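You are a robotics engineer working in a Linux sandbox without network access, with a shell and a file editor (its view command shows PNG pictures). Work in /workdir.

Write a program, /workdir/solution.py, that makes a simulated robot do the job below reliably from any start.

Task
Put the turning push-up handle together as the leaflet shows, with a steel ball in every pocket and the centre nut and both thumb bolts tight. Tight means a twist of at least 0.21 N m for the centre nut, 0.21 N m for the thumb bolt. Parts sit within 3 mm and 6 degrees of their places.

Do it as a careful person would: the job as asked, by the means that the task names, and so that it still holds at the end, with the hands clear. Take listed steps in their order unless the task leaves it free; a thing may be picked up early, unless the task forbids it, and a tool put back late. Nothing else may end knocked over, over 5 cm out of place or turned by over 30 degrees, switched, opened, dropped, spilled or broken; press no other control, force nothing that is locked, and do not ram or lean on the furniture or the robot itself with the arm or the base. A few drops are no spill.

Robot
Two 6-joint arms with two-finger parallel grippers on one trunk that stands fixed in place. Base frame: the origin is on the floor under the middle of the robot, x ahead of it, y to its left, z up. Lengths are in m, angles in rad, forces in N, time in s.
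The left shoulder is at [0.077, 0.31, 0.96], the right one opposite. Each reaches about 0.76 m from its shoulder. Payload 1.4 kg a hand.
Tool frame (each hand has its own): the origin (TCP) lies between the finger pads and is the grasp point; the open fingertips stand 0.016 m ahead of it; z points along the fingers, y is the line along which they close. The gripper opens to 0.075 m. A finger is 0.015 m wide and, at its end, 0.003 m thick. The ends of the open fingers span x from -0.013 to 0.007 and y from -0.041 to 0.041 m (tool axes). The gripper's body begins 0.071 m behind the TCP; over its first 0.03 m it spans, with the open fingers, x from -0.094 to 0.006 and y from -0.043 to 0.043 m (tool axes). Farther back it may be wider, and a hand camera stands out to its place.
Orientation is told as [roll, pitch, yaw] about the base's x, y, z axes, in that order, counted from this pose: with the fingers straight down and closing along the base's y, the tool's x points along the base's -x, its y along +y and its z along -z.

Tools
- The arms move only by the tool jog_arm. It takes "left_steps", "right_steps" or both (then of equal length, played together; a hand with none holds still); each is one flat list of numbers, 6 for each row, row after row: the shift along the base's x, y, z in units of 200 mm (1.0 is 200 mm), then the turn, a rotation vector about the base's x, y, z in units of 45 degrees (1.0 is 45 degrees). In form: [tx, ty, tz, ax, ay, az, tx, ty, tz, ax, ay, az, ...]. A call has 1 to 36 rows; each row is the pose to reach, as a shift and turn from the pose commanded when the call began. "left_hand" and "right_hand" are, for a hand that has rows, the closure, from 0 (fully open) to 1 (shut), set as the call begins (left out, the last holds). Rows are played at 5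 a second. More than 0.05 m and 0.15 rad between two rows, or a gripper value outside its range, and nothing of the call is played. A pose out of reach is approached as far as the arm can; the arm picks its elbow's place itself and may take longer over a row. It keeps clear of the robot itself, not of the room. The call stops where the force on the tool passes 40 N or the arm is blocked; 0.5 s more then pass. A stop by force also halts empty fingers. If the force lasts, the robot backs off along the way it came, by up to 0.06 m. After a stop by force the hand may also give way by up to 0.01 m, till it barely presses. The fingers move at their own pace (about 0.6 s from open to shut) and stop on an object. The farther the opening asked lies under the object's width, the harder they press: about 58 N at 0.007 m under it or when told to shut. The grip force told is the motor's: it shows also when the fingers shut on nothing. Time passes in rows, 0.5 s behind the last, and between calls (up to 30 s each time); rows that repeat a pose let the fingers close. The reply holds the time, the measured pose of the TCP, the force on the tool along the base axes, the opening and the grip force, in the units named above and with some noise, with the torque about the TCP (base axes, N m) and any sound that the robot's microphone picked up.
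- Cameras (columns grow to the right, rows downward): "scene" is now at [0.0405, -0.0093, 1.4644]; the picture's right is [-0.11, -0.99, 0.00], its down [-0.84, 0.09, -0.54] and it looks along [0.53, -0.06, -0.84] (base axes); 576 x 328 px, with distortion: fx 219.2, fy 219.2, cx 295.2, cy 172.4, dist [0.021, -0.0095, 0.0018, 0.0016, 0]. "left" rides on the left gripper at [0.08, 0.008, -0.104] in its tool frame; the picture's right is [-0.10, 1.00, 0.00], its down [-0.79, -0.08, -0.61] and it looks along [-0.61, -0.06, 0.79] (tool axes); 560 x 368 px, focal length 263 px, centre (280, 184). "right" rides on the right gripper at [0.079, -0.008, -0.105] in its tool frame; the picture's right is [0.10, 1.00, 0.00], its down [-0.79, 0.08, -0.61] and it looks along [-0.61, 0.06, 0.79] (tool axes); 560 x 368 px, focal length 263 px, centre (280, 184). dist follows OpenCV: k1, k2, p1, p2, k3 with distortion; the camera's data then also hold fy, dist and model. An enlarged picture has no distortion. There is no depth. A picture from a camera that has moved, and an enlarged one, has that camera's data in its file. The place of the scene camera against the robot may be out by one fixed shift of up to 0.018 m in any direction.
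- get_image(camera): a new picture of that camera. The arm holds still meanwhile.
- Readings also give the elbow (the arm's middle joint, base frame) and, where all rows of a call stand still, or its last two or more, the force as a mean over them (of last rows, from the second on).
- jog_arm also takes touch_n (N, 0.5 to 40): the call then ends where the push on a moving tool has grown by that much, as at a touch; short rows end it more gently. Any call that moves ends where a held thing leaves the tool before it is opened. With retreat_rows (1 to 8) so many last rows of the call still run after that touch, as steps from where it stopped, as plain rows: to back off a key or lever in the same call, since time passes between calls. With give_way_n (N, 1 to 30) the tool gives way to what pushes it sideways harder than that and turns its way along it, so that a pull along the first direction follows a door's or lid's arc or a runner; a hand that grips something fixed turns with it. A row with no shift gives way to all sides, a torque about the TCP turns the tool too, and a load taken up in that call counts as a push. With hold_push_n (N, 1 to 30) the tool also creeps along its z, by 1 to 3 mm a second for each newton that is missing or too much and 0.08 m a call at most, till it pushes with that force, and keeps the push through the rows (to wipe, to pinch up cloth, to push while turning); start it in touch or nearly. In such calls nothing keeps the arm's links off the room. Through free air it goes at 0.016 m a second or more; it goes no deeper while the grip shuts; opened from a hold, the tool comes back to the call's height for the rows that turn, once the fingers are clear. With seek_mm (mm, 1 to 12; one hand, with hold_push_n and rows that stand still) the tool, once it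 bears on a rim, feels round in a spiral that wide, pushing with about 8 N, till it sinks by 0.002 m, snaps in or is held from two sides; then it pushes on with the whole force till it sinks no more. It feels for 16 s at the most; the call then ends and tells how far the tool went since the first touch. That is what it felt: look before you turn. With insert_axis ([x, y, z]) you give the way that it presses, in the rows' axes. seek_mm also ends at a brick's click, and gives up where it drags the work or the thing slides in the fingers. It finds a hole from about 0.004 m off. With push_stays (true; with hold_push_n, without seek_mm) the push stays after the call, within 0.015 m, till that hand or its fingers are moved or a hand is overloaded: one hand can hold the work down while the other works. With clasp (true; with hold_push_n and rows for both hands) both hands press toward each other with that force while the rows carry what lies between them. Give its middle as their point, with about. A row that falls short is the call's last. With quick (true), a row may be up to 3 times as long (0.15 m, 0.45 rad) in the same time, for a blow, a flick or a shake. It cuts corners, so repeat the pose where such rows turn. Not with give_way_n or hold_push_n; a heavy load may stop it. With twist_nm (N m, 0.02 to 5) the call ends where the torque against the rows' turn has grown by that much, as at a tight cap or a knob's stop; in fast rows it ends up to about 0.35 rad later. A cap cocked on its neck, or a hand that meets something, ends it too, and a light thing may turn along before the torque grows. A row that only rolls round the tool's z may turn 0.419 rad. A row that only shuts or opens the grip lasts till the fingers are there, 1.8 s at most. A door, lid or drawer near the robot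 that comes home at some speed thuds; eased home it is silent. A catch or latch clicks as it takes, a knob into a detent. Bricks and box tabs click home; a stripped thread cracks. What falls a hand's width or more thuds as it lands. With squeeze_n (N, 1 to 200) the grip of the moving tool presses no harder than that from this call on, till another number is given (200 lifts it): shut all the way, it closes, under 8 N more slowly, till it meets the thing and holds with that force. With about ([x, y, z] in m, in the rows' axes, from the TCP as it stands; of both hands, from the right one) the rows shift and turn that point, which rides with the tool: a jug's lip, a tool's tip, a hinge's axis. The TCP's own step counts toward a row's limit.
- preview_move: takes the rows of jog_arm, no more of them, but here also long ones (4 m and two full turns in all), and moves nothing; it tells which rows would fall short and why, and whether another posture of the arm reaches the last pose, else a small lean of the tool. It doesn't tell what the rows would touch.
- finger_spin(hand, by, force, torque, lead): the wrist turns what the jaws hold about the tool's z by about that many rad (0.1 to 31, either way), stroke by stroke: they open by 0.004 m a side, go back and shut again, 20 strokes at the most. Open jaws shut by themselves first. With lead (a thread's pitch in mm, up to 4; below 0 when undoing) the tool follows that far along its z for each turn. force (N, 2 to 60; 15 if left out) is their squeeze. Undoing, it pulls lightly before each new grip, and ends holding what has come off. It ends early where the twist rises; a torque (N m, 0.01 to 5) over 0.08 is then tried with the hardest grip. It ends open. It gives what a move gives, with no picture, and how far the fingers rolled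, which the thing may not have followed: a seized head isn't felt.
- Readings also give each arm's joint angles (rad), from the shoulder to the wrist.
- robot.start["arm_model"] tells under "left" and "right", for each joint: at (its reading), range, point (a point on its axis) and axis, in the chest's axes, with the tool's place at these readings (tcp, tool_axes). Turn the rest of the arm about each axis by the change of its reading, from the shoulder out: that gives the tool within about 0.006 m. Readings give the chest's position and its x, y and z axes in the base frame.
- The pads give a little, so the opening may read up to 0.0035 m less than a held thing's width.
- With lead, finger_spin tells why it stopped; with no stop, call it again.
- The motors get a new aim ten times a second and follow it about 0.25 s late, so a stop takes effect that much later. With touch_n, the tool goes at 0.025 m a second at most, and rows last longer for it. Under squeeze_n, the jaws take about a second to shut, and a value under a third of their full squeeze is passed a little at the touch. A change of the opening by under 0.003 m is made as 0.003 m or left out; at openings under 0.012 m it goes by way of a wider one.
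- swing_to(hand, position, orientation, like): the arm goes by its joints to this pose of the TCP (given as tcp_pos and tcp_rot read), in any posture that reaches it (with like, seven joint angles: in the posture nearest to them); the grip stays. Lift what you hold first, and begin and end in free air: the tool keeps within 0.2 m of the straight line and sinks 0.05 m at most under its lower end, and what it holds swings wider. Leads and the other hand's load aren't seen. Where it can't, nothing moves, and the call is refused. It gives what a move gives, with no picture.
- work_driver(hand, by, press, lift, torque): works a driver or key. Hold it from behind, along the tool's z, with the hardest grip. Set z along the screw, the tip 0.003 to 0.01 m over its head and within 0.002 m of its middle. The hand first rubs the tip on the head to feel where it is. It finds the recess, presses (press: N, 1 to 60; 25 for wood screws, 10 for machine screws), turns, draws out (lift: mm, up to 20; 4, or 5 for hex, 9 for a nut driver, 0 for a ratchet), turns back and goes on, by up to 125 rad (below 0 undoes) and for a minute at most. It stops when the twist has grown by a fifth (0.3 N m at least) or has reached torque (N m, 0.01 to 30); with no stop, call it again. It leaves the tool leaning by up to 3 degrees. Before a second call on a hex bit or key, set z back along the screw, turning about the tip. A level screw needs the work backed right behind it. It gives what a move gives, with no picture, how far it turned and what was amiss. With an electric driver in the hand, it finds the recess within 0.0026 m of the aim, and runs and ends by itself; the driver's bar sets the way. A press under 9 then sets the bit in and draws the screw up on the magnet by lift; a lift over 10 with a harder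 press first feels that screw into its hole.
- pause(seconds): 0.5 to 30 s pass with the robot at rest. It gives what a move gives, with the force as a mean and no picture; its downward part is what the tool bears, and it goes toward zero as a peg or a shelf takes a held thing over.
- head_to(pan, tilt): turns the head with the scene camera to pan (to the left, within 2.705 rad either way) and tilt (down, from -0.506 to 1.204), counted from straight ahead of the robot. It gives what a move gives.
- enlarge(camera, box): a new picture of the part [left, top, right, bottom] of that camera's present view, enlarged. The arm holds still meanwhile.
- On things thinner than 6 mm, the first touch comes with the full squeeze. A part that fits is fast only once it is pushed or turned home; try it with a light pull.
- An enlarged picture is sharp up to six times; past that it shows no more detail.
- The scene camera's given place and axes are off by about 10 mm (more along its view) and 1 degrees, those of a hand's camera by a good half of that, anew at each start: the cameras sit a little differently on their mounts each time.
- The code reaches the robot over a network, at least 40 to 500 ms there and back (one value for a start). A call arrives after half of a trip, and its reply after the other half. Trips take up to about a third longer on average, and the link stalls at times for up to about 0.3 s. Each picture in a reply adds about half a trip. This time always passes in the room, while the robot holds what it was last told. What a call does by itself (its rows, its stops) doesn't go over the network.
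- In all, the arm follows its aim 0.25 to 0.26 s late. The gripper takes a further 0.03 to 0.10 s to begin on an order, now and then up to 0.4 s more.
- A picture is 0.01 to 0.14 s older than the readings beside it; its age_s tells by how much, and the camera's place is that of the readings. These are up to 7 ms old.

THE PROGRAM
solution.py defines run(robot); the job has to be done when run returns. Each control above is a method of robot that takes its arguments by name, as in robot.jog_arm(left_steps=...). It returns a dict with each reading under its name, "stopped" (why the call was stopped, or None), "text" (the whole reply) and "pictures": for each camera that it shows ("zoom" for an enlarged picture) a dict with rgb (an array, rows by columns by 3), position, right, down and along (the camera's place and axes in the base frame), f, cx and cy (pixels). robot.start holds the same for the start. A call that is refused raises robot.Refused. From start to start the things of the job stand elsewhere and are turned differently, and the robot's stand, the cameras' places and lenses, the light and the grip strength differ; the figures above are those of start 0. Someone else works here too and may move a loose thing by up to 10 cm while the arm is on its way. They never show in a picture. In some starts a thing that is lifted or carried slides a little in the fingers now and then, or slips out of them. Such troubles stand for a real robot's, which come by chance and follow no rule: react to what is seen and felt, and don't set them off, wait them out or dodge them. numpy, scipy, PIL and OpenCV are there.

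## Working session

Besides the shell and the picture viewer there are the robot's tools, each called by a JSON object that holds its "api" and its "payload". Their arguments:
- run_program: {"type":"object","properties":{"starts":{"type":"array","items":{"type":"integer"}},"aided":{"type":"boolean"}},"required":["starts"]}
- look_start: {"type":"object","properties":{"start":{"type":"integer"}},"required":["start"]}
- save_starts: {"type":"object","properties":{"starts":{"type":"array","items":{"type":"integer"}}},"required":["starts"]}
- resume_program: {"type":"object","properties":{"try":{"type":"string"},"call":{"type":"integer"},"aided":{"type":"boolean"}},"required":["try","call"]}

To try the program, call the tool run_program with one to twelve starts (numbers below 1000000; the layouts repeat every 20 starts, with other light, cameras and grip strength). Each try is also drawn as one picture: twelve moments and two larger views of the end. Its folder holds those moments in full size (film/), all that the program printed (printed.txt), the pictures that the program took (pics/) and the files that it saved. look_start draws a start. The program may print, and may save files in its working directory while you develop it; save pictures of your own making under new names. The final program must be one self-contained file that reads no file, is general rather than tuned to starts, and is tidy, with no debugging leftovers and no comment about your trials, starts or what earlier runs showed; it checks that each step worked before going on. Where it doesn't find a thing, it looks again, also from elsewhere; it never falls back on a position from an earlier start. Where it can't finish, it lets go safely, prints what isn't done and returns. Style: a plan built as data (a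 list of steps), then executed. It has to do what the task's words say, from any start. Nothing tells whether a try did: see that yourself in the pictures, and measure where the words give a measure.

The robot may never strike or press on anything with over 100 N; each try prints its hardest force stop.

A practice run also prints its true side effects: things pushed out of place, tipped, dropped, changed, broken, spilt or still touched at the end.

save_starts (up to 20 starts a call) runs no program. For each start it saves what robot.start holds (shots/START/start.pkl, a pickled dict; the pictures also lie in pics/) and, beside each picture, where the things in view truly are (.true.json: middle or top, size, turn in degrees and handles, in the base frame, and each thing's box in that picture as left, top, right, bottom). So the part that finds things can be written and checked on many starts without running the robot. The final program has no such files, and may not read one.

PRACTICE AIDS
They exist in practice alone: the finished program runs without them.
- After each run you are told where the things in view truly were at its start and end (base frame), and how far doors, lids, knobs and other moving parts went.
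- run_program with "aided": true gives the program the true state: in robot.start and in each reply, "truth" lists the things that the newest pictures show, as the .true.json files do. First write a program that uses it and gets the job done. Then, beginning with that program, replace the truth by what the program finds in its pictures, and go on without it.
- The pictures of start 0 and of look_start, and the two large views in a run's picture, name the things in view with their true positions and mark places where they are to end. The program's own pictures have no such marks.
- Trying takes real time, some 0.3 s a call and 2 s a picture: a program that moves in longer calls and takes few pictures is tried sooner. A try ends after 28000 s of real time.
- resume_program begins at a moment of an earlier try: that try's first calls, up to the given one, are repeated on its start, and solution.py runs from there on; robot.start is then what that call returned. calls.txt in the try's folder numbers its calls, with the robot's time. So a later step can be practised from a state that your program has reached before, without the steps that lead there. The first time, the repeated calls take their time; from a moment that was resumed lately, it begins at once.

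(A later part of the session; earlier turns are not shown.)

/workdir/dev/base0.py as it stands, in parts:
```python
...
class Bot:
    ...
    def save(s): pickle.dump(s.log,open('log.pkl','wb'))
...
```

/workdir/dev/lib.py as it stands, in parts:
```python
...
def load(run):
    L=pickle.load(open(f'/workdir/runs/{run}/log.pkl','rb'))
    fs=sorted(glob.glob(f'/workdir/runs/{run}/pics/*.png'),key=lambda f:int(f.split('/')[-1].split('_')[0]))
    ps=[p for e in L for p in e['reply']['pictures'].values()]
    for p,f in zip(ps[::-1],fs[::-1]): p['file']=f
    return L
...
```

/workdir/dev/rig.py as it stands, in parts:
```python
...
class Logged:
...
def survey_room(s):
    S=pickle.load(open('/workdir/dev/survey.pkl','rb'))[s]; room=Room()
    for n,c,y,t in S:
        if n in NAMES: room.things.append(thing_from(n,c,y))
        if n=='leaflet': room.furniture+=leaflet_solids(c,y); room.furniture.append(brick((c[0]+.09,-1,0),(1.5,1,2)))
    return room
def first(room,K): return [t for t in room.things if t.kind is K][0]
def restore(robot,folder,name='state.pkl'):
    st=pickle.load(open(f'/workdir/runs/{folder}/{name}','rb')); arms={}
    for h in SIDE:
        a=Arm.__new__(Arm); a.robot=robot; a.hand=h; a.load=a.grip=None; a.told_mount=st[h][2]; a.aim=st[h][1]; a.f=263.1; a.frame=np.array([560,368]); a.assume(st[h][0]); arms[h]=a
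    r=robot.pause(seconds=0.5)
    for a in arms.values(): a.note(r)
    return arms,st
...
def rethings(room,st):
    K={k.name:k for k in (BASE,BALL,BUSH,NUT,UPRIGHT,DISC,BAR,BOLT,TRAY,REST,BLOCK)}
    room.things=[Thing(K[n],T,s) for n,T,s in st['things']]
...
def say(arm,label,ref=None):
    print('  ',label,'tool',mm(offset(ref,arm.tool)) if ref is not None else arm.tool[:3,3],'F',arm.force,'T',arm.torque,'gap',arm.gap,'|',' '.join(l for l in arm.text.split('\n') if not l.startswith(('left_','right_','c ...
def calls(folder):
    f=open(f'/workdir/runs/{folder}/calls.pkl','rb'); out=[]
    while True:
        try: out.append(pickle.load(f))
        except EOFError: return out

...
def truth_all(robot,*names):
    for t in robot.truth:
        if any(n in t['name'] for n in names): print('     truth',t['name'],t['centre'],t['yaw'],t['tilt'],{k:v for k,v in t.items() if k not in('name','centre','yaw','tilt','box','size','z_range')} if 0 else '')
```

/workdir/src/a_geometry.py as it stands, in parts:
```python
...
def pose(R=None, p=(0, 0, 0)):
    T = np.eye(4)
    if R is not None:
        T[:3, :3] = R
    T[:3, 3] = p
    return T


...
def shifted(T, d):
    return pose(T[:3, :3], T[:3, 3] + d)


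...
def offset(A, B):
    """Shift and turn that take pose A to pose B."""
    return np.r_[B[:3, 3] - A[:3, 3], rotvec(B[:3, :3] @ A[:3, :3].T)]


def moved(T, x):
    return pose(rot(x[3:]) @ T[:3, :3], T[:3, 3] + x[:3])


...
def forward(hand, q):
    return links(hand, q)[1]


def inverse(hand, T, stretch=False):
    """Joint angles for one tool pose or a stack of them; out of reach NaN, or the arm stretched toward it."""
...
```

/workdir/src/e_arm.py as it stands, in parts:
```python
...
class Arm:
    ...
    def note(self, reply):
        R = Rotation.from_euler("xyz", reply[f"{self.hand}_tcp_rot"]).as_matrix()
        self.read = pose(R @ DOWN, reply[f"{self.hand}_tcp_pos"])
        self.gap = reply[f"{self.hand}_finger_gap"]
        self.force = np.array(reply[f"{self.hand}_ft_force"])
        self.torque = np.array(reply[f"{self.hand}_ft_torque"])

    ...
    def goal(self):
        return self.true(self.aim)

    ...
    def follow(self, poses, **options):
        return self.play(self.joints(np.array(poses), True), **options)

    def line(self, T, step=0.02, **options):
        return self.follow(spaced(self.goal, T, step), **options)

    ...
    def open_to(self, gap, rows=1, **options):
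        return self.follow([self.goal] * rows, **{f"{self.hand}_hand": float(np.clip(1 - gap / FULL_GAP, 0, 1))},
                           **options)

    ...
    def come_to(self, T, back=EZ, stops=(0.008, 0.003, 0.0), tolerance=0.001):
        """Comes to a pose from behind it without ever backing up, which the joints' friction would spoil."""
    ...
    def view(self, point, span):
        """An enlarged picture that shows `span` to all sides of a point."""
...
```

{"api": "resume_program", "payload": {"try": "013_start10", "call": 198, "aided": true}}

```text
start 10: the program ran to its end; ended at 428 s after 49 calls; force stops 0; side effects: push nut is still touched; picture: runs/014_start10/film.png
truly, at the start (base frame, m): handle base middle [0.48, -0.025, 0.767], turned -90.0 degrees; steel ball middle [0.29, 0.172, 0.748], turned 173.0 degrees; steel ball middle [0.336, 0.04, 0.748], turned 17.0 degrees; steel ball middle [0.391, 0.312, 0.748], turned 170.0 degrees; steel ball middle [0.477, 0.204, 0.748], turned -116.0 degrees; steel ball middle [0.346, 0.172, 0.756], turned -14.0 degrees; steel ball middle [0.305, -0.012, 0.748], turned 50.0 degrees; bronze bush middle [0.494, 0.101, 0.753], turned -49.0 degrees; turning disc middle [0.377, -0.262, 0.753], turned 4.0 degrees; grip bar middle [0.653, -0.262, 0.756], turned 82.0 degrees; upright middle [0.344, 0.285, 0.77], turned -175.0 degrees; upright middle [0.48, 0.252, 0.77], turned 96.0 degrees; centre nut middle [0.332, -0.107, 0.748], turned 3.0 degrees; thumb bolt middle [0.607, -0.155, 0.749], turned 20.0 degrees; thumb bolt middle [0.552, -0.341, 0.749], turned -86.0 degrees; leaflet middle [0.654, 0.115, 0.882], turned -90.0 degrees
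truly, at the end (base frame, m): handle base middle [0.48, -0.025, 0.767], turned -90.0 degrees; steel ball middle [0.481, -0.076, 0.76], turned -89.0 degrees; steel ball middle [0.525, 0.0, 0.76], turned 32.0 degrees; steel ball middle [0.436, 0.0, 0.76], turned 165.0 degrees; steel ball middle [0.436, -0.051, 0.76], turned -55.0 degrees; steel ball middle [0.481, 0.026, 0.76], turned 43.0 degrees; steel ball middle [0.526, -0.051, 0.76], turned 135.0 degrees; bronze bush middle [0.48, -0.025, 0.765], turned 121.0 degrees; turning disc middle [0.48, -0.026, 0.788], turned 31.0 degrees; grip bar middle [0.653, -0.262, 0.756], turned 82.0 degrees; upright middle [0.344, 0.285, 0.77], turned -175.0 degrees; upright middle [0.48, 0.252, 0.77], turned 96.0 degrees; centre nut middle [0.479, -0.024, 0.805], turned 60.0 degrees; thumb bolt middle [0.607, -0.155, 0.749], turned 20.0 degrees; leaflet middle [0.654, 0.115, 0.882], turned -90.0 degrees; pencil middle [0.37, 0.7, 0.964], turned -100.0 degrees
[-0.3 -2.6  1.3  0.2  1.1 -8.4]
     truth turning disc [0.476, -0.026, 0.826] 30.0 1 
   over tool [ 0.5 -0.4 28.6 -0.6 -1.7 -1. ] F [ 7.5  5.2 -2.6] T [-0.11  0.17 -0.05] gap 0.0313 | right joints allow a turn about the tool's z of: [2.094, -2.094]
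 held 0.84 [ 0.1 -0.   0.  -0.2  2.5  1.3] gap 0.0313
 target base 0.88 186 [ 1.1 -1.   0.5 -0.3  0.2 -2.4]
     truth turning disc [0.478, -0.025, 0.809] 31.0 1 
[[ 0.8619 -0.5071  0.0051  0.4777]
 [ 0.5071  0.8619  0.0027 -0.026 ]
 [-0.0058  0.0003  1.      0.7959]
 [ 0.      0.      0.      1.    ]]
   at step tool [-0.1 -0.9 13.7 -0.8 -2.5  1.7] F [-1.8 -1.4 -2. ] T [-0.01  0.09  0.  ] gap 0.0313 | right joints allow a turn about the tool's z of: [2.094, -2.094]
 held 0.83 [ 0.1 -0.   0.1  0.8  3.3 -0.4] gap 0.0313
 target base 0.87 173 [-0.2 -0.3 -0.4 -0.2 -0.3  1.2]
     truth turning disc [0.479, -0.026, 0.796] 31.0 0 
   past step tool [ 0.4  0.4  6.5 -3.3 -0.1  2.1] F [-0.2 -0.8  0.2] T [ 0.    0.   -0.01] gap 0.0313 | right joints allow a turn about the tool's z of: [2.094, -2.094]
 held 0.85 [ 0.1  0.  -0.   0.3  1.5 -0.5] gap 0.0313
     truth handle base [0.48, -0.025, 0.767] -90.0 0 
     truth turning disc [0.48, -0.026, 0.788] 31.0 0 
 target disc 0.86 557 [ 0.   0.5  7.1 -1.3 -1.4  5.1]
     truth handle base [0.48, -0.025, 0.767] -90.0 0 
     truth turning disc [0.48, -0.026, 0.788] 31.0 0 
right 1.14 tilt 0 [[-0.5    -0.866   0.      0.0003]
 [-0.866   0.5     0.      0.0004]
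 [ 0.      0.     -1.      0.021 ]
 [ 0.      0.      0.      1.    ]]
 look nut 0.96 [-3.  -1.8  1.3 -1.1  0.6 -4.6] ([0.332, -0.107, 0.748], 3.0, 0) [ 0.329  -0.1088  0.7413]
 look nut 0.93 [ 0.1 -0.6 -0.  -0.9  0.4  0.8] ([0.332, -0.107, 0.748], 3.0, 0) [ 0.3292 -0.1094  0.7413]
 at grasp [ 0.6  0.7 -0.5  3.5 -5.2 -2.4]
 gap 0.0299 
   lifted tool [ 0.3284 -0.1103  0.7971] F [-0.8 -0.1 -1.8] T [ 0.03 -0.02 -0.01] gap 0.0299 | right joints allow a turn about the tool's z of: [2.618, -1.571]
 held 0.77 [-0.1 -0.5  0.3 -4.8  4.7  1.6] gap 0.0299
 target disc 0.91 385 [ 0.9 -0.2 -0.1  1.3 -0.1  0.3]
 target base 0.76 58 [ 1.1  0.7 -0.1 -0.2  0.2  0. ]
 held 0.86 [ 0.3  0.1 -0.4 -1.7  3.9  6.6] gap 0.0299
 target base 0.82 38 [ 0.4 -0.6 -0.4  0.4 -0.5  0. ]
   over tool [-0.5 -0.  20.4 -6.2 -1.4 -2.6] F [1.1 1.5 0.6] T [0.02 0.02 0.01] gap 0.0299 | right joints allow a turn about the tool's z of: [0.698, -0.524]
     truth handle base [0.48, -0.025, 0.767] -90.0 0 
     truth centre nut [0.479, -0.024, 0.805] 60.0 0 
49
```

```bash
cd /workdir; head -22 runs/014_start10/printed.txt; ls runs/014_start10/pics runs/014_start10/film; cat > dev/mont.py <<'E'
import sys,glob,numpy as np
from PIL import Image
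run=sys.argv[1]; fs=sorted(glob.glob(f'/workdir/runs/{run}/pics/*.png'),key=lambda f:int(f.split('/')[-1].split('_')[0]))
idx=[int(a) for a in sys.argv[3:]]; cols=int(sys.argv[2]); ims=[np.array(Image.open(fs[i]).convert('RGB')) for i in idx]
h=max(i.shape[0] for i in ims); w=max(i.shape[1] for i in ims); W=np.zeros((h*((len(ims)+cols-1)//cols),w*cols,3),np.uint8)
for k,i in enumerate(ims): W[(k//cols)*h:(k//cols)*h+i.shape[0],(k%cols)*w:(k%cols)*w+i.shape[1]]=i
Image.fromarray(W).save('/workdir/pics/m.png'); print(len(fs),[fs[i].split('/')[-1] for i in idx])
E
python dev/mont.py 014_start10 2 -10 -9 -8 -4 -2 -1
```

```text
right 0.0 tilt 0 [[-1.      0.      0.     -0.0545]
 [ 0.      1.      0.      0.    ]
 [ 0.      0.     -1.      0.028 ]
 [ 0.      0.      0.      1.    ]]
 look disc 0.95 [-2.3 -1.  -1.  -2.   0.7  0.1] ([0.377, -0.262, 0.753], 4.0, 0) [ 0.3747 -0.263   0.739 ]
 look disc 0.92 [-0.3  0.3  0.  -1.5  0.7 -0.6] ([0.377, -0.262, 0.753], 4.0, 0) [ 0.3744 -0.2628  0.739 ]
 at grasp [-0.2  0.2 -0.5 -4.1 -2.5  1.4]
 gap 0.0313 
   lifted tool [ 0.3145 -0.2668  0.8007] F [ 0.7 -0.1 -2.1] T [-0.04  0.04  0.  ] gap 0.0313 | right joints allow a turn about the tool's z of: [2.094, -2.094]
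     truth turning disc [0.372, -0.263, 0.786] 4.0 1 
 held 0.9 [-0.3  0.1 -0.4  3.4 -2.1  1.2] gap 0.0313
     truth turning disc [0.372, -0.263, 0.786] 4.0 1 
[[ 0.9975 -0.0691  0.0156  0.369 ]
 [ 0.0689  0.9976  0.0086 -0.2634]
 [-0.0161 -0.0075  0.9998  0.7723]
 [ 0.      0.      0.      1.    ]]
 held 0.86 [ 0.2 -0.   0.1 -0.5  1.2  3. ] gap 0.0313
 target base 0.9 169 [-0.3 -2.6  1.3  0.2  1.1 -8.4]
     truth turning disc [0.476, -0.026, 0.826] 30.0 1 
   over tool [ 0.5 -0.4 28.6 -0.6 -1.7 -1. ] F [ 7.5  5.2 -2.6] T [-0.11  0.17 -0.05] gap 0.0313 | right joints allow a turn about the tool's z of: [2.094, -2.094]
 held 0.84 [ 0.1 -0.   0.  -0.2  2.5  1.3] gap 0.0313
 target base 0.88 186 [ 1.1 -1.   0.5 -0.3  0.2 -2.4]
runs/014_start10/film:
00_0s.png
01_31s.png
02_54s.png
03_83s.png
04_107s.png
05_128s.png
06_160s.png
07_189s.png
08_237s.png
09_297s.png
10_352s.png
11_428s.png

runs/014_start10/pics:
239_zoom.json
239_zoom.png
241_zoom.json
241_zoom.png
248_zoom.json
248_zoom.png
250_zoom.json
250_zoom.png
251_zoom.json
251_zoom.png
255_zoom.json
255_zoom.png
256_zoom.json
256_zoom.png
261_zoom.json
261_zoom.png
262_zoom.json
262_zoom.png
264_zoom.json
264_zoom.png
267_zoom.json
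267_zoom.png
270_zoom.json
270_zoom.png
272_zoom.json
272_zoom.png
281_zoom.json
281_zoom.png
282_zoom.json
282_zoom.png
283_zoom.json
283_zoom.png
286_zoom.json
286_zoom.png
287_zoom.json
287_zoom.png
18 ['262_zoom.png', '264_zoom.png', '267_zoom.png', '282_zoom.png', '286_zoom.png', '287_zoom.png']
```

View /workdir/pics/m.png

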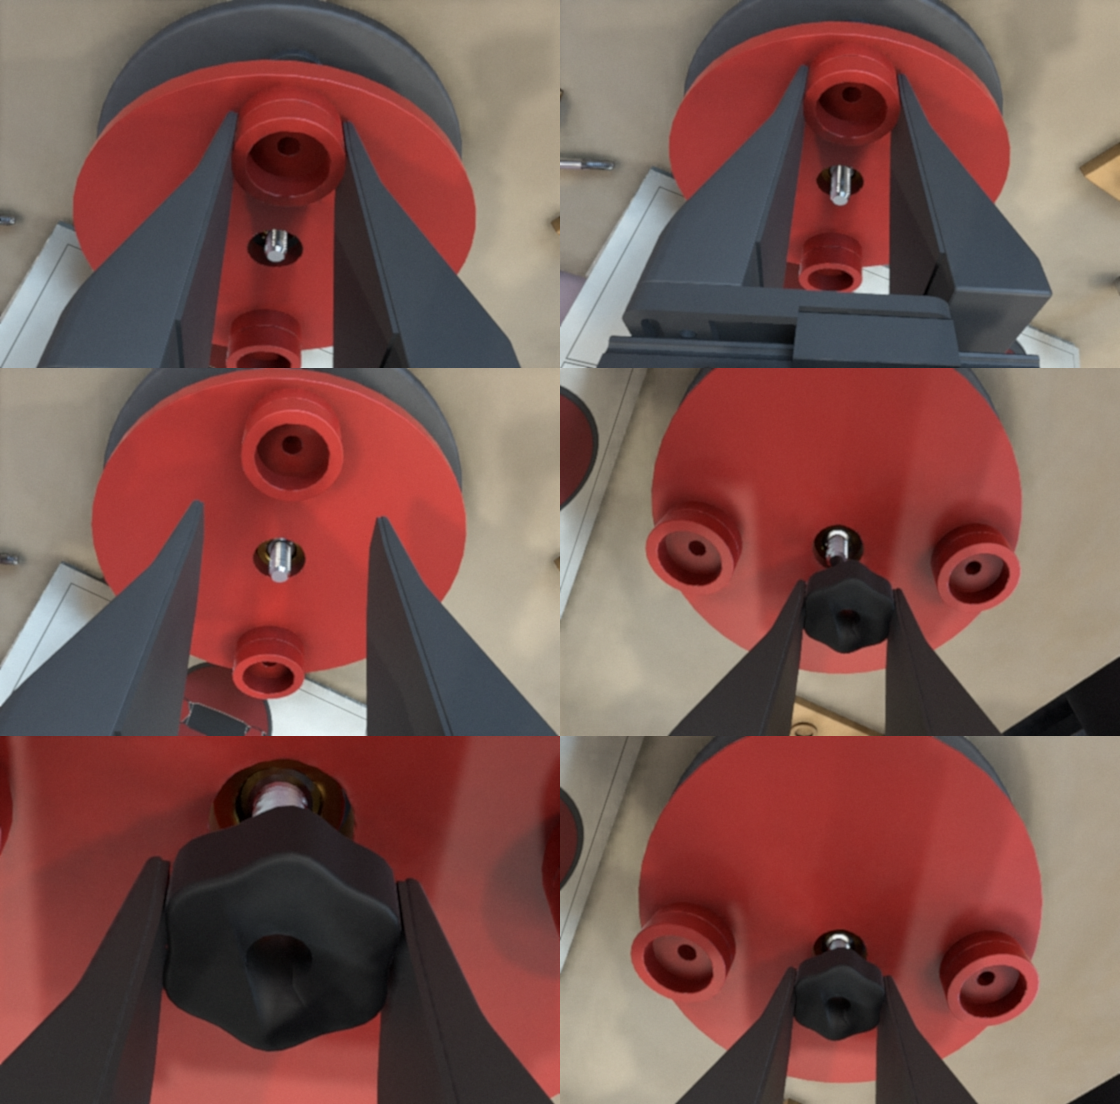

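```bash
cd /workdir; sed -n '215,250p' runs/014_start10/calls.txt | tr '\n' ';'; cat > dev/aimat.py <<'E'
E
cat >> dev/rig.py <<'E'
def replay_aim(folder,prev,upto):
    """Aims of both arms after `upto` calls of a resumed run that began from prev's state."""
    st=pickle.load(open(f'/workdir/runs/{prev}/state.pkl','rb')); aim={h:st[h][1] for h in SIDE}
    for n,k,e in calls(folder)[1:upto+1]:
        for h in SIDE:
            if n=='jog_arm' and h+'_steps' in k: aim[h]=moved(aim[h],np.array(k[h+'_steps'][-6:])*np.repeat((.2,np.pi/4),3))
    return aim
E
python - <<'E'
exec(open('/workdir/dev/rig.py').read())
for i,(n,k,e) in enumerate(calls('014_start10')): print(i+198,n,{a:(len(b)//6 if 'steps' in a else b) for a,b in k.items() if a!='box'},e.get('right_tcp_pos'))
E
```

```text
215 384.9 s jog_arm;216 385.8 s jog_arm;217 386.0 s enlarge;218 386.4 s enlarge;219 388.5 s jog_arm;220 390.9 s jog_arm;221 392.2 s jog_arm;222 392.4 s enlarge;223 392.8 s enlarge;224 395.8 s jog_arm;225 396.0 s enlarge;226 397.7 s jog_arm;227 399.0 s jog_arm;228 399.2 s enlarge;229 400.9 s jog_arm;230 404.7 s jog_arm;231 404.9 s enlarge;232 406.2 s jog_arm;233 406.4 s enlarge;234 409.1 s jog_arm;235 410.6 s jog_arm;236 412.0 s jog_arm;237 413.1 s jog_arm;238 414.6 s jog_arm;239 416.1 s jog_arm;240 420.9 s jog_arm;241 421.1 s enlarge;242 421.5 s enlarge;243 422.0 s enlarge;244 424.6 s jog_arm;245 427.1 s jog_arm;246 427.3 s enlarge;247 427.7 s enlarge;198 start {} [0.2512, -0.4036, 0.9973]
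199 pause {'seconds': 0.5} [0.2512, -0.4035, 0.9973]
200 jog_arm {'right_steps': 1, 'right_hand': 0.3866666666666666} [0.251, -0.4038, 0.9973]
201 jog_arm {'right_steps': 9} [0.3255, -0.2648, 0.8117]
202 enlarge {'camera': 'right'} None
203 jog_arm {'right_steps': 2} [0.323, -0.2649, 0.7813]
204 enlarge {'camera': 'right'} None
205 jog_arm {'right_steps': 8} [0.3224, -0.2647, 0.7727]
206 jog_arm {'right_steps': 5} [0.3235, -0.2646, 0.7687]
207 jog_arm {'right_steps': 4} [0.3224, -0.2645, 0.7643]
208 jog_arm {'right_steps': 3, 'right_hand': 1.0, 'squeeze_n': 200} [0.3225, -0.2646, 0.7643]
209 jog_arm {'right_steps': 4} [0.3168, -0.2653, 0.7985]
210 enlarge {'camera': 'right'} None
211 jog_arm {'right_steps': 22} [0.4285, -0.0476, 0.8404]
212 enlarge {'camera': 'right'} None
213 enlarge {'camera': 'right'} None
214 jog_arm {'right_steps': 7} [0.4305, -0.0466, 0.8327]
215 jog_arm {'right_steps': 5} [0.4312, -0.048, 0.8261]
216 jog_arm {'right_steps': 1} [0.4321, -0.0483, 0.8237]
217 enlarge {'camera': 'right'} None
218 enlarge {'camera': 'right'} None
219 jog_arm {'right_steps': 6} [0.4335, -0.0475, 0.8209]
220 jog_arm {'right_steps': 8} [0.4322, -0.0491, 0.8112]
221 jog_arm {'right_steps': 3} [0.4327, -0.0496, 0.8091]
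222 enlarge {'camera': 'right'} None
223 enlarge {'camera': 'right'} None
224 jog_arm {'right_steps': 10} [0.433, -0.0486, 0.8014]
225 enlarge {'camera': 'right'} None
226 jog_arm {'right_steps': 3, 'right_hand': 0.3866666666666666} [0.4342, -0.048, 0.8013]
227 jog_arm {'right_steps': 3} [0.4362, -0.0473, 0.847]
228 enlarge {'camera': 'right'} None
229 jog_arm {'right_steps': 1, 'right_hand': 0.43333333333333324} [0.4364, -0.0465, 0.8479]
230 jog_arm {'right_steps': 15} [0.3339, -0.0995, 0.8075]
231 enlarge {'camera': 'right'} None
232 jog_arm {'right_steps': 2} [0.3319, -0.1008, 0.7788]
233 enlarge {'camera': 'right'} None
234 jog_arm {'right_steps': 9} [0.3282, -0.1029, 0.7678]
235 jog_arm {'right_steps': 4} [0.3292, -0.1025, 0.7643]
236 jog_arm {'right_steps': 3} [0.3315, -0.1014, 0.7627]
237 jog_arm {'right_steps': 2} [0.331, -0.1016, 0.7607]
238 jog_arm {'right_steps': 3, 'right_hand': 1.0, 'squeeze_n': 200} [0.3312, -0.1017, 0.7607]
239 jog_arm {'right_steps': 4} [0.3292, -0.104, 0.7962]
240 jog_arm {'right_steps': 20} [0.4753, -0.0185, 0.8369]
241 enlarge {'camera': 'right'} None
242 enlarge {'camera': 'right'} None
243 enlarge {'camera': 'right'} None
244 jog_arm {'right_steps': 8} [0.4811, -0.0165, 0.8338]
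245 jog_arm {'right_steps': 9} [0.4789, -0.0179, 0.8202]
246 enlarge {'camera': 'right'} None
247 enlarge {'camera': 'right'} None
```

```bash
cd /workdir; cat > solution.py <<'E'
exec(open('/workdir/dev/rig.py').read())
def run(robot):
    robot=Logged(robot); room=survey_room(10)
    arms,st=restore(robot,'013_start10'); rethings(room,st); base=first(room,BASE)
    for h,a in replay_aim('014_start10','013_start10',27).items(): arms[h].aim=a
    arm=arms['right']; T0=arm.tool
    def show(l):
        say(arm,l,T0); arm.view(base.middle+.02*EZ,.03); truth_all(robot,'disc','base','bush')
    show('start')
    for k in range(3):
        arm.line(shifted(arm.goal,-.002*EZ),.001); show('aim down')
    for f in (4,8,15):
        arm.follow([arm.goal]*15,hold_push_n=f); show(f'push {f}')
    arm.open_to(.046,3); arm.line(shifted(arm.goal,.05*EZ)); show('end')
E
```

```text
(no output)
```

{"api": "resume_program", "payload": {"try": "014_start10", "call": 225, "aided": true}}

```text
start 10: the program crashed; ended at 397 s after 1 calls; force stops 0; side effects: push rotor is still touched; picture: runs/015_start10/film.png
truly, at the start (base frame, m): handle base middle [0.48, -0.025, 0.767], turned -90.0 degrees; steel ball middle [0.29, 0.172, 0.748], turned 173.0 degrees; steel ball middle [0.336, 0.04, 0.748], turned 17.0 degrees; steel ball middle [0.391, 0.312, 0.748], turned 170.0 degrees; steel ball middle [0.477, 0.204, 0.748], turned -116.0 degrees; steel ball middle [0.346, 0.172, 0.756], turned -14.0 degrees; steel ball middle [0.305, -0.012, 0.748], turned 50.0 degrees; bronze bush middle [0.494, 0.101, 0.753], turned -49.0 degrees; turning disc middle [0.377, -0.262, 0.753], turned 4.0 degrees; grip bar middle [0.653, -0.262, 0.756], turned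 82.0 degrees; upright middle [0.344, 0.285, 0.77], turned -175.0 degrees; upright middle [0.48, 0.252, 0.77], turned 96.0 degrees; centre nut middle [0.332, -0.107, 0.748], turned 3.0 degrees; thumb bolt middle [0.607, -0.155, 0.749], turned 20.0 degrees; thumb bolt middle [0.552, -0.341, 0.749], turned -86.0 degrees; leaflet middle [0.654, 0.115, 0.882], turned -90.0 degrees
truly, at the end (base frame, m): handle base middle [0.48, -0.025, 0.767], turned -90.0 degrees; steel ball middle [0.481, -0.076, 0.76], turned -89.0 degrees; steel ball middle [0.436, 0.0, 0.76], turned 165.0 degrees; steel ball middle [0.436, -0.051, 0.76], turned -55.0 degrees; steel ball middle [0.481, 0.026, 0.76], turned 43.0 degrees; steel ball middle [0.526, -0.051, 0.76], turned 135.0 degrees; bronze bush middle [0.48, -0.025, 0.765], turned 121.0 degrees; turning disc middle [0.48, -0.026, 0.788], turned 31.0 degrees; upright middle [0.344, 0.285, 0.77], turned -175.0 degrees; upright middle [0.48, 0.252, 0.77], turned 96.0 degrees; centre nut middle [0.332, -0.107, 0.748], turned 3.0 degrees; thumb bolt middle [0.607, -0.155, 0.749], turned 20.0 degrees; leaflet middle [0.654, 0.115, 0.882], turned -90.0 degrees; pencil middle [0.37, 0.7, 0.964], turned -100.0 degrees
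Traceback (most recent call last):
  File "solution.py", line 9, in run
    show('start')
    ~~~~^^^^^^^^^
  File "solution.py", line 8, in show
    say(arm,l,T0); arm.view(base.middle+.02*EZ,.03); truth_all(robot,'disc','base','bush')
    ~~~^^^^^^^^^^
  File "<string>", line 78, in say
AttributeError: 'Arm' object has no attribute 'text'
```

```bash
cd /workdir; sed -i "s/a.robot=robot; a.hand=h;/a.robot=robot; a.text=''; a.hand=h;/" dev/rig.py
```

```text
(no output)
```

{"api": "resume_program", "payload": {"try": "014_start10", "call": 225, "aided": true}}

```text
start 10: the program ran to its end; ended at 418 s after 17 calls; force stops 0; side effects: none; picture: runs/016_start10/film.png
truly, at the start (base frame, m): handle base middle [0.48, -0.025, 0.767], turned -90.0 degrees; steel ball middle [0.29, 0.172, 0.748], turned 173.0 degrees; steel ball middle [0.336, 0.04, 0.748], turned 17.0 degrees; steel ball middle [0.391, 0.312, 0.748], turned 170.0 degrees; steel ball middle [0.477, 0.204, 0.748], turned -116.0 degrees; steel ball middle [0.346, 0.172, 0.756], turned -14.0 degrees; steel ball middle [0.305, -0.012, 0.748], turned 50.0 degrees; bronze bush middle [0.494, 0.101, 0.753], turned -49.0 degrees; turning disc middle [0.377, -0.262, 0.753], turned 4.0 degrees; grip bar middle [0.653, -0.262, 0.756], turned 82.0 degrees; upright middle [0.344, 0.285, 0.77], turned -175.0 degrees; upright middle [0.48, 0.252, 0.77], turned 96.0 degrees; centre nut middle [0.332, -0.107, 0.748], turned 3.0 degrees; thumb bolt middle [0.607, -0.155, 0.749], turned 20.0 degrees; thumb bolt middle [0.552, -0.341, 0.749], turned -86.0 degrees; leaflet middle [0.654, 0.115, 0.882], turned -90.0 degrees
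truly, at the end (base frame, m): handle base middle [0.48, -0.025, 0.767], turned -90.0 degrees; steel ball middle [0.436, 0.001, 0.76], turned 165.0 degrees; bronze bush middle [0.481, -0.025, 0.765], turned 121.0 degrees; turning disc middle [0.481, -0.025, 0.786], turned 32.0 degrees; upright middle [0.344, 0.285, 0.77], turned -175.0 degrees; upright middle [0.48, 0.252, 0.77], turned 96.0 degrees; centre nut middle [0.332, -0.107, 0.748], turned 3.0 degrees; thumb bolt middle [0.607, -0.155, 0.749], turned 20.0 degrees; leaflet middle [0.654, 0.115, 0.882], turned -90.0 degrees; pencil middle [0.37, 0.7, 0.964], turned -100.0 degrees
 ] T [-0.01  0.01 -0.02] gap 0.0313 | 
     truth handle base [0.48, -0.025, 0.767] -90.0 0 
     truth bronze bush [0.48, -0.025, 0.765] 121.0 0 
     truth turning disc [0.48, -0.026, 0.788] 31.0 0 
   aim down tool [ 0.1  0.1 -0.1  1.  -1.7  0. ] F [ 0.  -0.7  1.2] T [0.   0.01 0.03] gap 0.0313 | right joints allow a turn about the tool's z of: [2.094, -2.094]
     truth handle base [0.48, -0.025, 0.767] -90.0 0 
     truth bronze bush [0.48, -0.025, 0.765] 121.0 0 
     truth turning disc [0.48, -0.026, 0.788] 31.0 0 
   aim down tool [ 0.3 -0.1 -0.9  1.1 -1.7  0. ] F [ 0.6 -0.8  2. ] T [ 0.   -0.03  0.03] gap 0.0313 | right joints allow a turn about the tool's z of: [2.094, -2.094]
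     truth handle base [0.48, -0.025, 0.767] -90.0 0 
     truth bronze bush [0.48, -0.025, 0.765] 121.0 0 
     truth turning disc [0.48, -0.026, 0.788] 31.0 0 
   aim down tool [ 0.2  0.3 -0.9  2.1 -3.4  0. ] F [0.7 2.5 2.7] T [ 0.06 -0.07  0.02] gap 0.0313 | right joints allow a turn about the tool's z of: [2.094, -2.094]
     truth handle base [0.48, -0.025, 0.767] -90.0 0 
     truth bronze bush [0.48, -0.025, 0.765] 121.0 0 
     truth turning disc [0.48, -0.026, 0.788] 31.0 0 
   push 4 tool [ 0.6  0.3 -1.6  2.1 -3.4  0. ] F [-0.6 -0.6  3.2] T [ 0.06 -0.06 -0.02] gap 0.0313 | right joints allow a turn about the tool's z of: [2.094, -2.094]
     truth handle base [0.48, -0.025, 0.767] -90.0 0 
     truth bronze bush [0.48, -0.025, 0.765] 121.0 0 
     truth turning disc [0.48, -0.026, 0.788] 31.0 0 
   push 8 tool [ 1.1  0.6 -5.   5.4 -4.9  0. ] F [-2.  0.  7.] T [ 0.05 -0.19 -0.03] gap 0.0313 | right joints allow a turn about the tool's z of: [2.094, -2.094]
     truth handle base [0.48, -0.025, 0.767] -90.0 0 
     truth bronze bush [0.48, -0.025, 0.765] 121.0 0 
     truth turning disc [0.481, -0.025, 0.786] 31.0 1 
   push 15 tool [ 1.1  0.2 -8.3  2.7 -0.7 -2. ] F [-4.3 -2.6 12.2] T [ 0.07 -0.24 -0.02] gap 0.0313 | right joints allow a turn about the tool's z of: [2.094, -2.094]
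     truth handle base [0.48, -0.025, 0.767] -90.0 0 
     truth bronze bush [0.481, -0.025, 0.765] 121.0 1 
     truth turning disc [0.481, -0.025, 0.786] 31.0 3 
   end tool [  6.6   3.3   1.   13.8 -18.5  -1.9] F [1.9 0.7 0.2] T [ 0.   -0.03  0.02] gap 0.0461 | right joints allow a turn about the tool's z of: [2.094, -2.094]
     truth handle base [0.48, -0.025, 0.767] -90.0 0 
     truth bronze bush [0.481, -0.025, 0.765] 121.0 0 
     truth turning disc [0.481, -0.025, 0.786] 32.0 3
```

```bash
cd /workdir; cat > solution.py <<'E'
exec(open('/workdir/dev/rig.py').read())
def run(robot):
    robot=Logged(robot); room=survey_room(10)
    arms,st=restore(robot,'013_start10'); rethings(room,st); base=first(room,BASE)
    for h,a in replay_aim('014_start10','013_start10',27).items(): arms[h].aim=a
    arm=arms['right']; T0=arm.tool
    def show(l):
        say(arm,l,T0); arm.view(base.middle+.02*EZ,.04); truth_all(robot,'disc')
    arm.open_to(.046,3); arm.line(shifted(arm.goal,.04*EZ)); arm.open_to(.026,3)
    T0=pose(arm.goal[:3,:3]@rz(0),base.pose[:3,3]+(.043+.016)*EZ)
    arm.line(shifted(T0,.035*EZ)); show('over'); arm.come_to(shifted(T0,.002*EZ)); show('near')
    for f in (3,6,10,15,25):
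        arm.follow([arm.goal]*20,hold_push_n=f); show(f'push {f}')
    arm.line(shifted(arm.goal,.06*EZ)); show('end')
E
```

```text
(no output)
```

{"api": "resume_program", "payload": {"try": "014_start10", "call": 225, "aided": true}}

```text
start 10: the program ran to its end; ended at 444 s after 24 calls; force stops 0; side effects: push rotor is still touched; picture: runs/017_start10/film.png
truly, at the start (base frame, m): handle base middle [0.48, -0.025, 0.767], turned -90.0 degrees; steel ball middle [0.29, 0.172, 0.748], turned 173.0 degrees; steel ball middle [0.336, 0.04, 0.748], turned 17.0 degrees; steel ball middle [0.391, 0.312, 0.748], turned 170.0 degrees; steel ball middle [0.477, 0.204, 0.748], turned -116.0 degrees; steel ball middle [0.346, 0.172, 0.756], turned -14.0 degrees; steel ball middle [0.305, -0.012, 0.748], turned 50.0 degrees; bronze bush middle [0.494, 0.101, 0.753], turned -49.0 degrees; turning disc middle [0.377, -0.262, 0.753], turned 4.0 degrees; grip bar middle [0.653, -0.262, 0.756], turned 82.0 degrees; upright middle [0.344, 0.285, 0.77], turned -175.0 degrees; upright middle [0.48, 0.252, 0.77], turned 96.0 degrees; centre nut middle [0.332, -0.107, 0.748], turned 3.0 degrees; thumb bolt middle [0.607, -0.155, 0.749], turned 20.0 degrees; thumb bolt middle [0.552, -0.341, 0.749], turned -86.0 degrees; leaflet middle [0.654, 0.115, 0.882], turned -90.0 degrees
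truly, at the end (base frame, m): handle base middle [0.48, -0.025, 0.767], turned -90.0 degrees; steel ball middle [0.436, 0.0, 0.76], turned 165.0 degrees; bronze bush middle [0.48, -0.025, 0.765], turned 121.0 degrees; turning disc middle [0.48, -0.026, 0.781], turned 31.0 degrees; upright middle [0.344, 0.285, 0.77], turned -175.0 degrees; upright middle [0.48, 0.252, 0.77], turned 96.0 degrees; centre nut middle [0.332, -0.107, 0.748], turned 3.0 degrees; thumb bolt middle [0.607, -0.155, 0.749], turned 20.0 degrees; leaflet middle [0.654, 0.115, 0.882], turned -90.0 degrees; pencil middle [0.37, 0.7, 0.964], turned -100.0 degrees
   over tool [ -5.2  -3.6  35.7  12.5 -20.9   4.2] F [-3.8 -1.6  0.1] T [ 0.05 -0.04  0.04] gap 0.0263 | right joints allow a turn about the tool's z of: [2.094, -2.094]
     truth turning disc [0.48, -0.026, 0.788] 31.0 0 
   near tool [ -2.   -1.3   3.5   8.8 -11.5  -1.8] F [2.4 1.3 0.3] T [-0.03  0.07 -0.01] gap 0.0263 | right joints allow a turn about the tool's z of: [2.094, -2.094]
     truth turning disc [0.479, -0.026, 0.787] 31.0 3 
   push 3 tool [-3.7 -1.9  0.2  6.7 -8.1 -2.8] F [1.5 0.2 5.4] T [0.   0.01 0.02] gap 0.0263 | right joints allow a turn about the tool's z of: [2.094, -2.094]
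     truth turning disc [0.479, -0.026, 0.785] 31.0 3 
   push 6 tool [-4.1 -2.2 -1.4  6.7 -8.1 -2.8] F [-2.9 -1.3  6. ] T [ 0.03 -0.02  0.  ] gap 0.0263 | right joints allow a turn about the tool's z of: [2.094, -2.094]
     truth turning disc [0.48, -0.026, 0.784] 31.0 3 
   push 10 tool [-3.5 -2.3 -3.6  7.8 -9.8 -1.8] F [-0.1  0.4 11.5] T [-0.05  0.05  0.  ] gap 0.0263 | right joints allow a turn about the tool's z of: [2.094, -2.094]
     truth turning disc [0.48, -0.026, 0.783] 31.0 2 
   push 15 tool [-2.8 -1.9 -6.6  7.8 -9.8 -1.8] F [-2.7 -1.6 16.2] T [-0.19  0.09 -0.01] gap 0.0263 | right joints allow a turn about the tool's z of: [2.094, -2.094]
     truth turning disc [0.481, -0.025, 0.781] 31.0 0 
   push 25 tool [ -1.1   0.5  -8.1   7.1 -12.5  -0.9] F [-1.3 -1.2 25.8] T [-0.3   0.28 -0.05] gap 0.0263 | right joints allow a turn about the tool's z of: [2.094, -2.094]
     truth turning disc [0.481, -0.025, 0.781] 31.0 0 
   end tool [ -5.1  -3.4  -4.8  15.6 -22.6  -1.7] F [4.8 3.1 9.3] T [-0.16  0.11  0.02] gap 0.0263 | right joints allow a turn about the tool's z of: [2.094, -2.094]
     truth turning disc [0.48, -0.026, 0.781] 31.0 0
```

```bash
cd /workdir; cat > dev/t19.py <<'E'
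exec(open('/workdir/dev/rig.py').read())
def jac(h,q):
    T=forward(h,q); return np.array([offset(T,forward(h,q+1e-5*e))/1e-5 for e in np.eye(6)]).T
def rd(e,h):
    R=Rotation.from_euler('xyz',e[h+'_tcp_rot']).as_matrix(); return pose(R@DOWN,e[h+'_tcp_pos'])
C=calls('013_start10'); aim={h:rd(C[0][2],h) for h in SIDE}; L=[];TAU=[];Q=[]
for n,k,e in C:
    for h in SIDE:
        if n=='jog_arm' and h+'_steps' in k:
            aim[h]=moved(aim[h],np.array(k[h+'_steps'][-6:])*np.repeat((.2,np.pi/4),3))
            qa=inverse(h,aim[h]); qr=inverse(h,rd(e,h)); tau=jac(h,qr).T@np.r_[e[h+'_ft_force'],e[h+'_ft_torque']]
            if np.isfinite(qa+qr).all(): L.append(np.r_[qa-qr]); TAU.append(tau); Q.append(h=='left')
L=np.array(L);TAU=np.array(TAU);Q=np.array(Q)
for side in (0,1):
  for j in range(6):
    m=Q==side; A=np.c_[L[m,j],np.ones(m.sum())]; x=np.linalg.lstsq(A,TAU[m,j],rcond=None)[0]
    print(side,j,x,'lag sd',L[m,j].std().round(4),'mean',L[m,j].mean().round(4),'tau sd',TAU[m,j].std().round(3),'res',(TAU[m,j]-A@x).std().round(3))
import matplotlib; matplotlib.use('Agg')
E
python dev/t19.py 2>&1 | tail -16; python - <<'E'
exec(open('/workdir/dev/rig.py').read())
for f in ('016_start10','017_start10'):
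  for n,k,e in calls(f):
    if n=='jog_arm': print(np.array(k['right_steps'][-6:]).round(3),k.get('hold_push_n'),e['right_tcp_pos'],e['right_tcp_rot'],e['right_ft_force'],e['right_ft_torque'],e['stopped'],[l for l in e['text'].split('\n') if not l.startswith(('left','right','chest','head','clock'))])
E
```

```text
0 1 [-3.2226  0.0486] lag sd 0.0083 mean 0.0015 tau sd 0.846 res 0.846
0 2 [-27.9249   0.2389] lag sd 0.0114 mean 0.0024 tau sd 1.254 res 1.213
0 3 [-6.9159  0.2052] lag sd 0.0089 mean -0.0025 tau sd 1.038 res 1.036
0 4 [5.6954 0.0084] lag sd 0.0029 mean 0.0005 tau sd 0.109 res 0.108
0 5 [-10.5504  -0.035 ] lag sd 0.0036 mean 0.0009 tau sd 0.129 res 0.123
1 0 [-28.06     0.0125] lag sd 0.0023 mean 0.0011 tau sd 0.409 res 0.404
1 1 [-64.6814  -0.1527] lag sd 0.0087 mean 0.0033 tau sd 0.968 res 0.788
1 2 [-38.6237  -0.1703] lag sd 0.0072 mean 0.0027 tau sd 1.217 res 1.185
1 3 [ 7.0455 -0.0667] lag sd 0.0075 mean -0.0035 tau sd 0.932 res 0.931
1 4 [-0.9461 -0.0305] lag sd 0.0054 mean 0.0013 tau sd 0.113 res 0.113
1 5 [-4.8693  0.0107] lag sd 0.0039 mean -0.0015 tau sd 0.147 res 0.146
Traceback (most recent call last):
  File "/workdir/dev/t19.py", line 18, in <module>
    import matplotlib; matplotlib.use('Agg')
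    ^^^^^^^^^^^^^^^^^
ModuleNotFoundError: No module named 'matplotlib'
[ 0.    0.   -0.01  0.    0.    0.  ] None [0.4332, -0.0486, 0.8015] [-0.005, -0.04, 0.557] [0.0, -0.7, 1.2] [0.0, 0.01, 0.03] None []
[ 0.    0.   -0.01  0.    0.    0.  ] None [0.4334, -0.0488, 0.8007] [-0.005, -0.04, 0.557] [0.6, -0.8, 2.0] [0.0, -0.03, 0.03] None []
[ 0.    0.   -0.01  0.    0.    0.  ] None [0.4333, -0.0484, 0.8007] [-0.005, -0.042, 0.557] [0.7, 2.5, 2.7] [0.06, -0.07, 0.02] None []
[-0.  0.  0. -0. -0.  0.] 4 [0.4337, -0.0484, 0.8] [-0.005, -0.042, 0.557] [-0.6, -0.6, 3.2] [0.06, -0.06, -0.02] None []
[-0. -0.  0.  0. -0.  0.] 8 [0.4342, -0.0481, 0.7966] [-0.003, -0.045, 0.557] [-2.0, 0.0, 7.0] [0.05, -0.19, -0.03] None []
[-0. -0.  0.  0. -0. -0.] 15 [0.4342, -0.0484, 0.7933] [-0.003, -0.04, 0.555] [-4.3, -2.6, 12.2] [0.07, -0.24, -0.02] None []
[ 0. -0.  0.  0. -0. -0.] None [0.4354, -0.0472, 0.7915] [-0.003, -0.051, 0.555] [-2.0, -1.2, 12.5] [-0.07, 0.05, 0.01] None []
[-0.002 -0.002  0.25  -0.    -0.    -0.   ] None [0.4397, -0.0454, 0.8028] [-0.003, -0.061, 0.555] [1.9, 0.7, 0.2] [0.0, -0.03, 0.02] None []
[ 0.  0.  0.  0. -0. -0.] None [0.4342, -0.048, 0.8015] [-0.006, -0.044, 0.557] [-0.9, -0.2, 0.2] [-0.04, 0.04, 0.05] None []
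[-0.001 -0.002  0.2   -0.    -0.    -0.   ] None [0.4361, -0.0475, 0.8371] [-0.003, -0.052, 0.556] [-0.7, -0.8, -0.8] [-0.01, -0.07, -0.01] None []
[ 0.  0.  0. -0.  0. -0.] None [0.4362, -0.0471, 0.837] [0.0, -0.054, 0.555] [0.2, 0.1, 0.3] [0.0, -0.05, -0.01] None []
[ 0.158  0.117 -0.054  0.     0.     0.   ] None [0.4728, -0.0213, 0.8336] [0.0, -0.082, 0.558] [-3.8, -1.6, 0.1] [0.05, -0.04, 0.04] None []
[ 0.004  0.01  -0.124 -0.01   0.014 -0.005] None [0.4682, -0.0245, 0.8021] [0.0, -0.035, 0.551] [4.3, 2.1, 0.4] [-0.03, 0.09, -0.05] None []
[ 0.024  0.018 -0.017  0.016 -0.024  0.004] None [0.4715, -0.0204, 0.8016] [0.0, -0.051, 0.553] [-1.9, -1.3, -0.6] [-0.03, 0.0, 0.0] None []
[ 0.012  0.    -0.013  0.005 -0.007  0.001] None [0.4742, -0.019, 0.8023] [0.001, -0.065, 0.553] [-0.2, -0.6, 1.3] [-0.04, 0.0, -0.04] None []
[-0.003 -0.007 -0.017 -0.006  0.008  0.001] None [0.4751, -0.0189, 0.8007] [0.002, -0.07, 0.554] [-1.8, -1.2, 1.6] [0.03, -0.02, -0.01] None []
[-0.01  -0.009 -0.009 -0.01   0.012 -0.   ] None [0.4761, -0.0187, 0.8014] [0.002, -0.072, 0.552] [2.4, 1.3, 0.3] [-0.03, 0.07, -0.01] None []
[ 0. -0.  0. -0.  0. -0.] 3 [0.4745, -0.0193, 0.7981] [0.002, -0.068, 0.551] [1.5, 0.2, 5.4] [0.0, 0.01, 0.02] None []
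[-0.001 -0.    -0.    -0.     0.    -0.   ] 6 [0.4742, -0.0196, 0.7965] [0.002, -0.068, 0.551] [-2.9, -1.3, 6.0] [0.03, -0.02, 0.0] None []
[-0. -0.  0.  0. -0. -0.] 10 [0.4748, -0.0196, 0.7943] [0.002, -0.07, 0.552] [-0.1, 0.4, 11.5] [-0.05, 0.05, 0.0] None []
[-0. -0.  0.  0. -0.  0.] 15 [0.4755, -0.0192, 0.7913] [0.002, -0.07, 0.552] [-2.7, -1.6, 16.2] [-0.19, 0.09, -0.01] None []
[ 0.  0. -0.  0. -0.  0.] 25 [0.4771, -0.0169, 0.7898] [0.0, -0.072, 0.553] [-1.3, -1.2, 25.8] [-0.3, 0.28, -0.05] None []
[-0.043 -0.03   0.287 -0.    -0.    -0.   ] None [0.4733, -0.0206, 0.7932] [0.002, -0.085, 0.552] [4.8, 3.1, 9.3] [-0.16, 0.11, 0.02] None []
```

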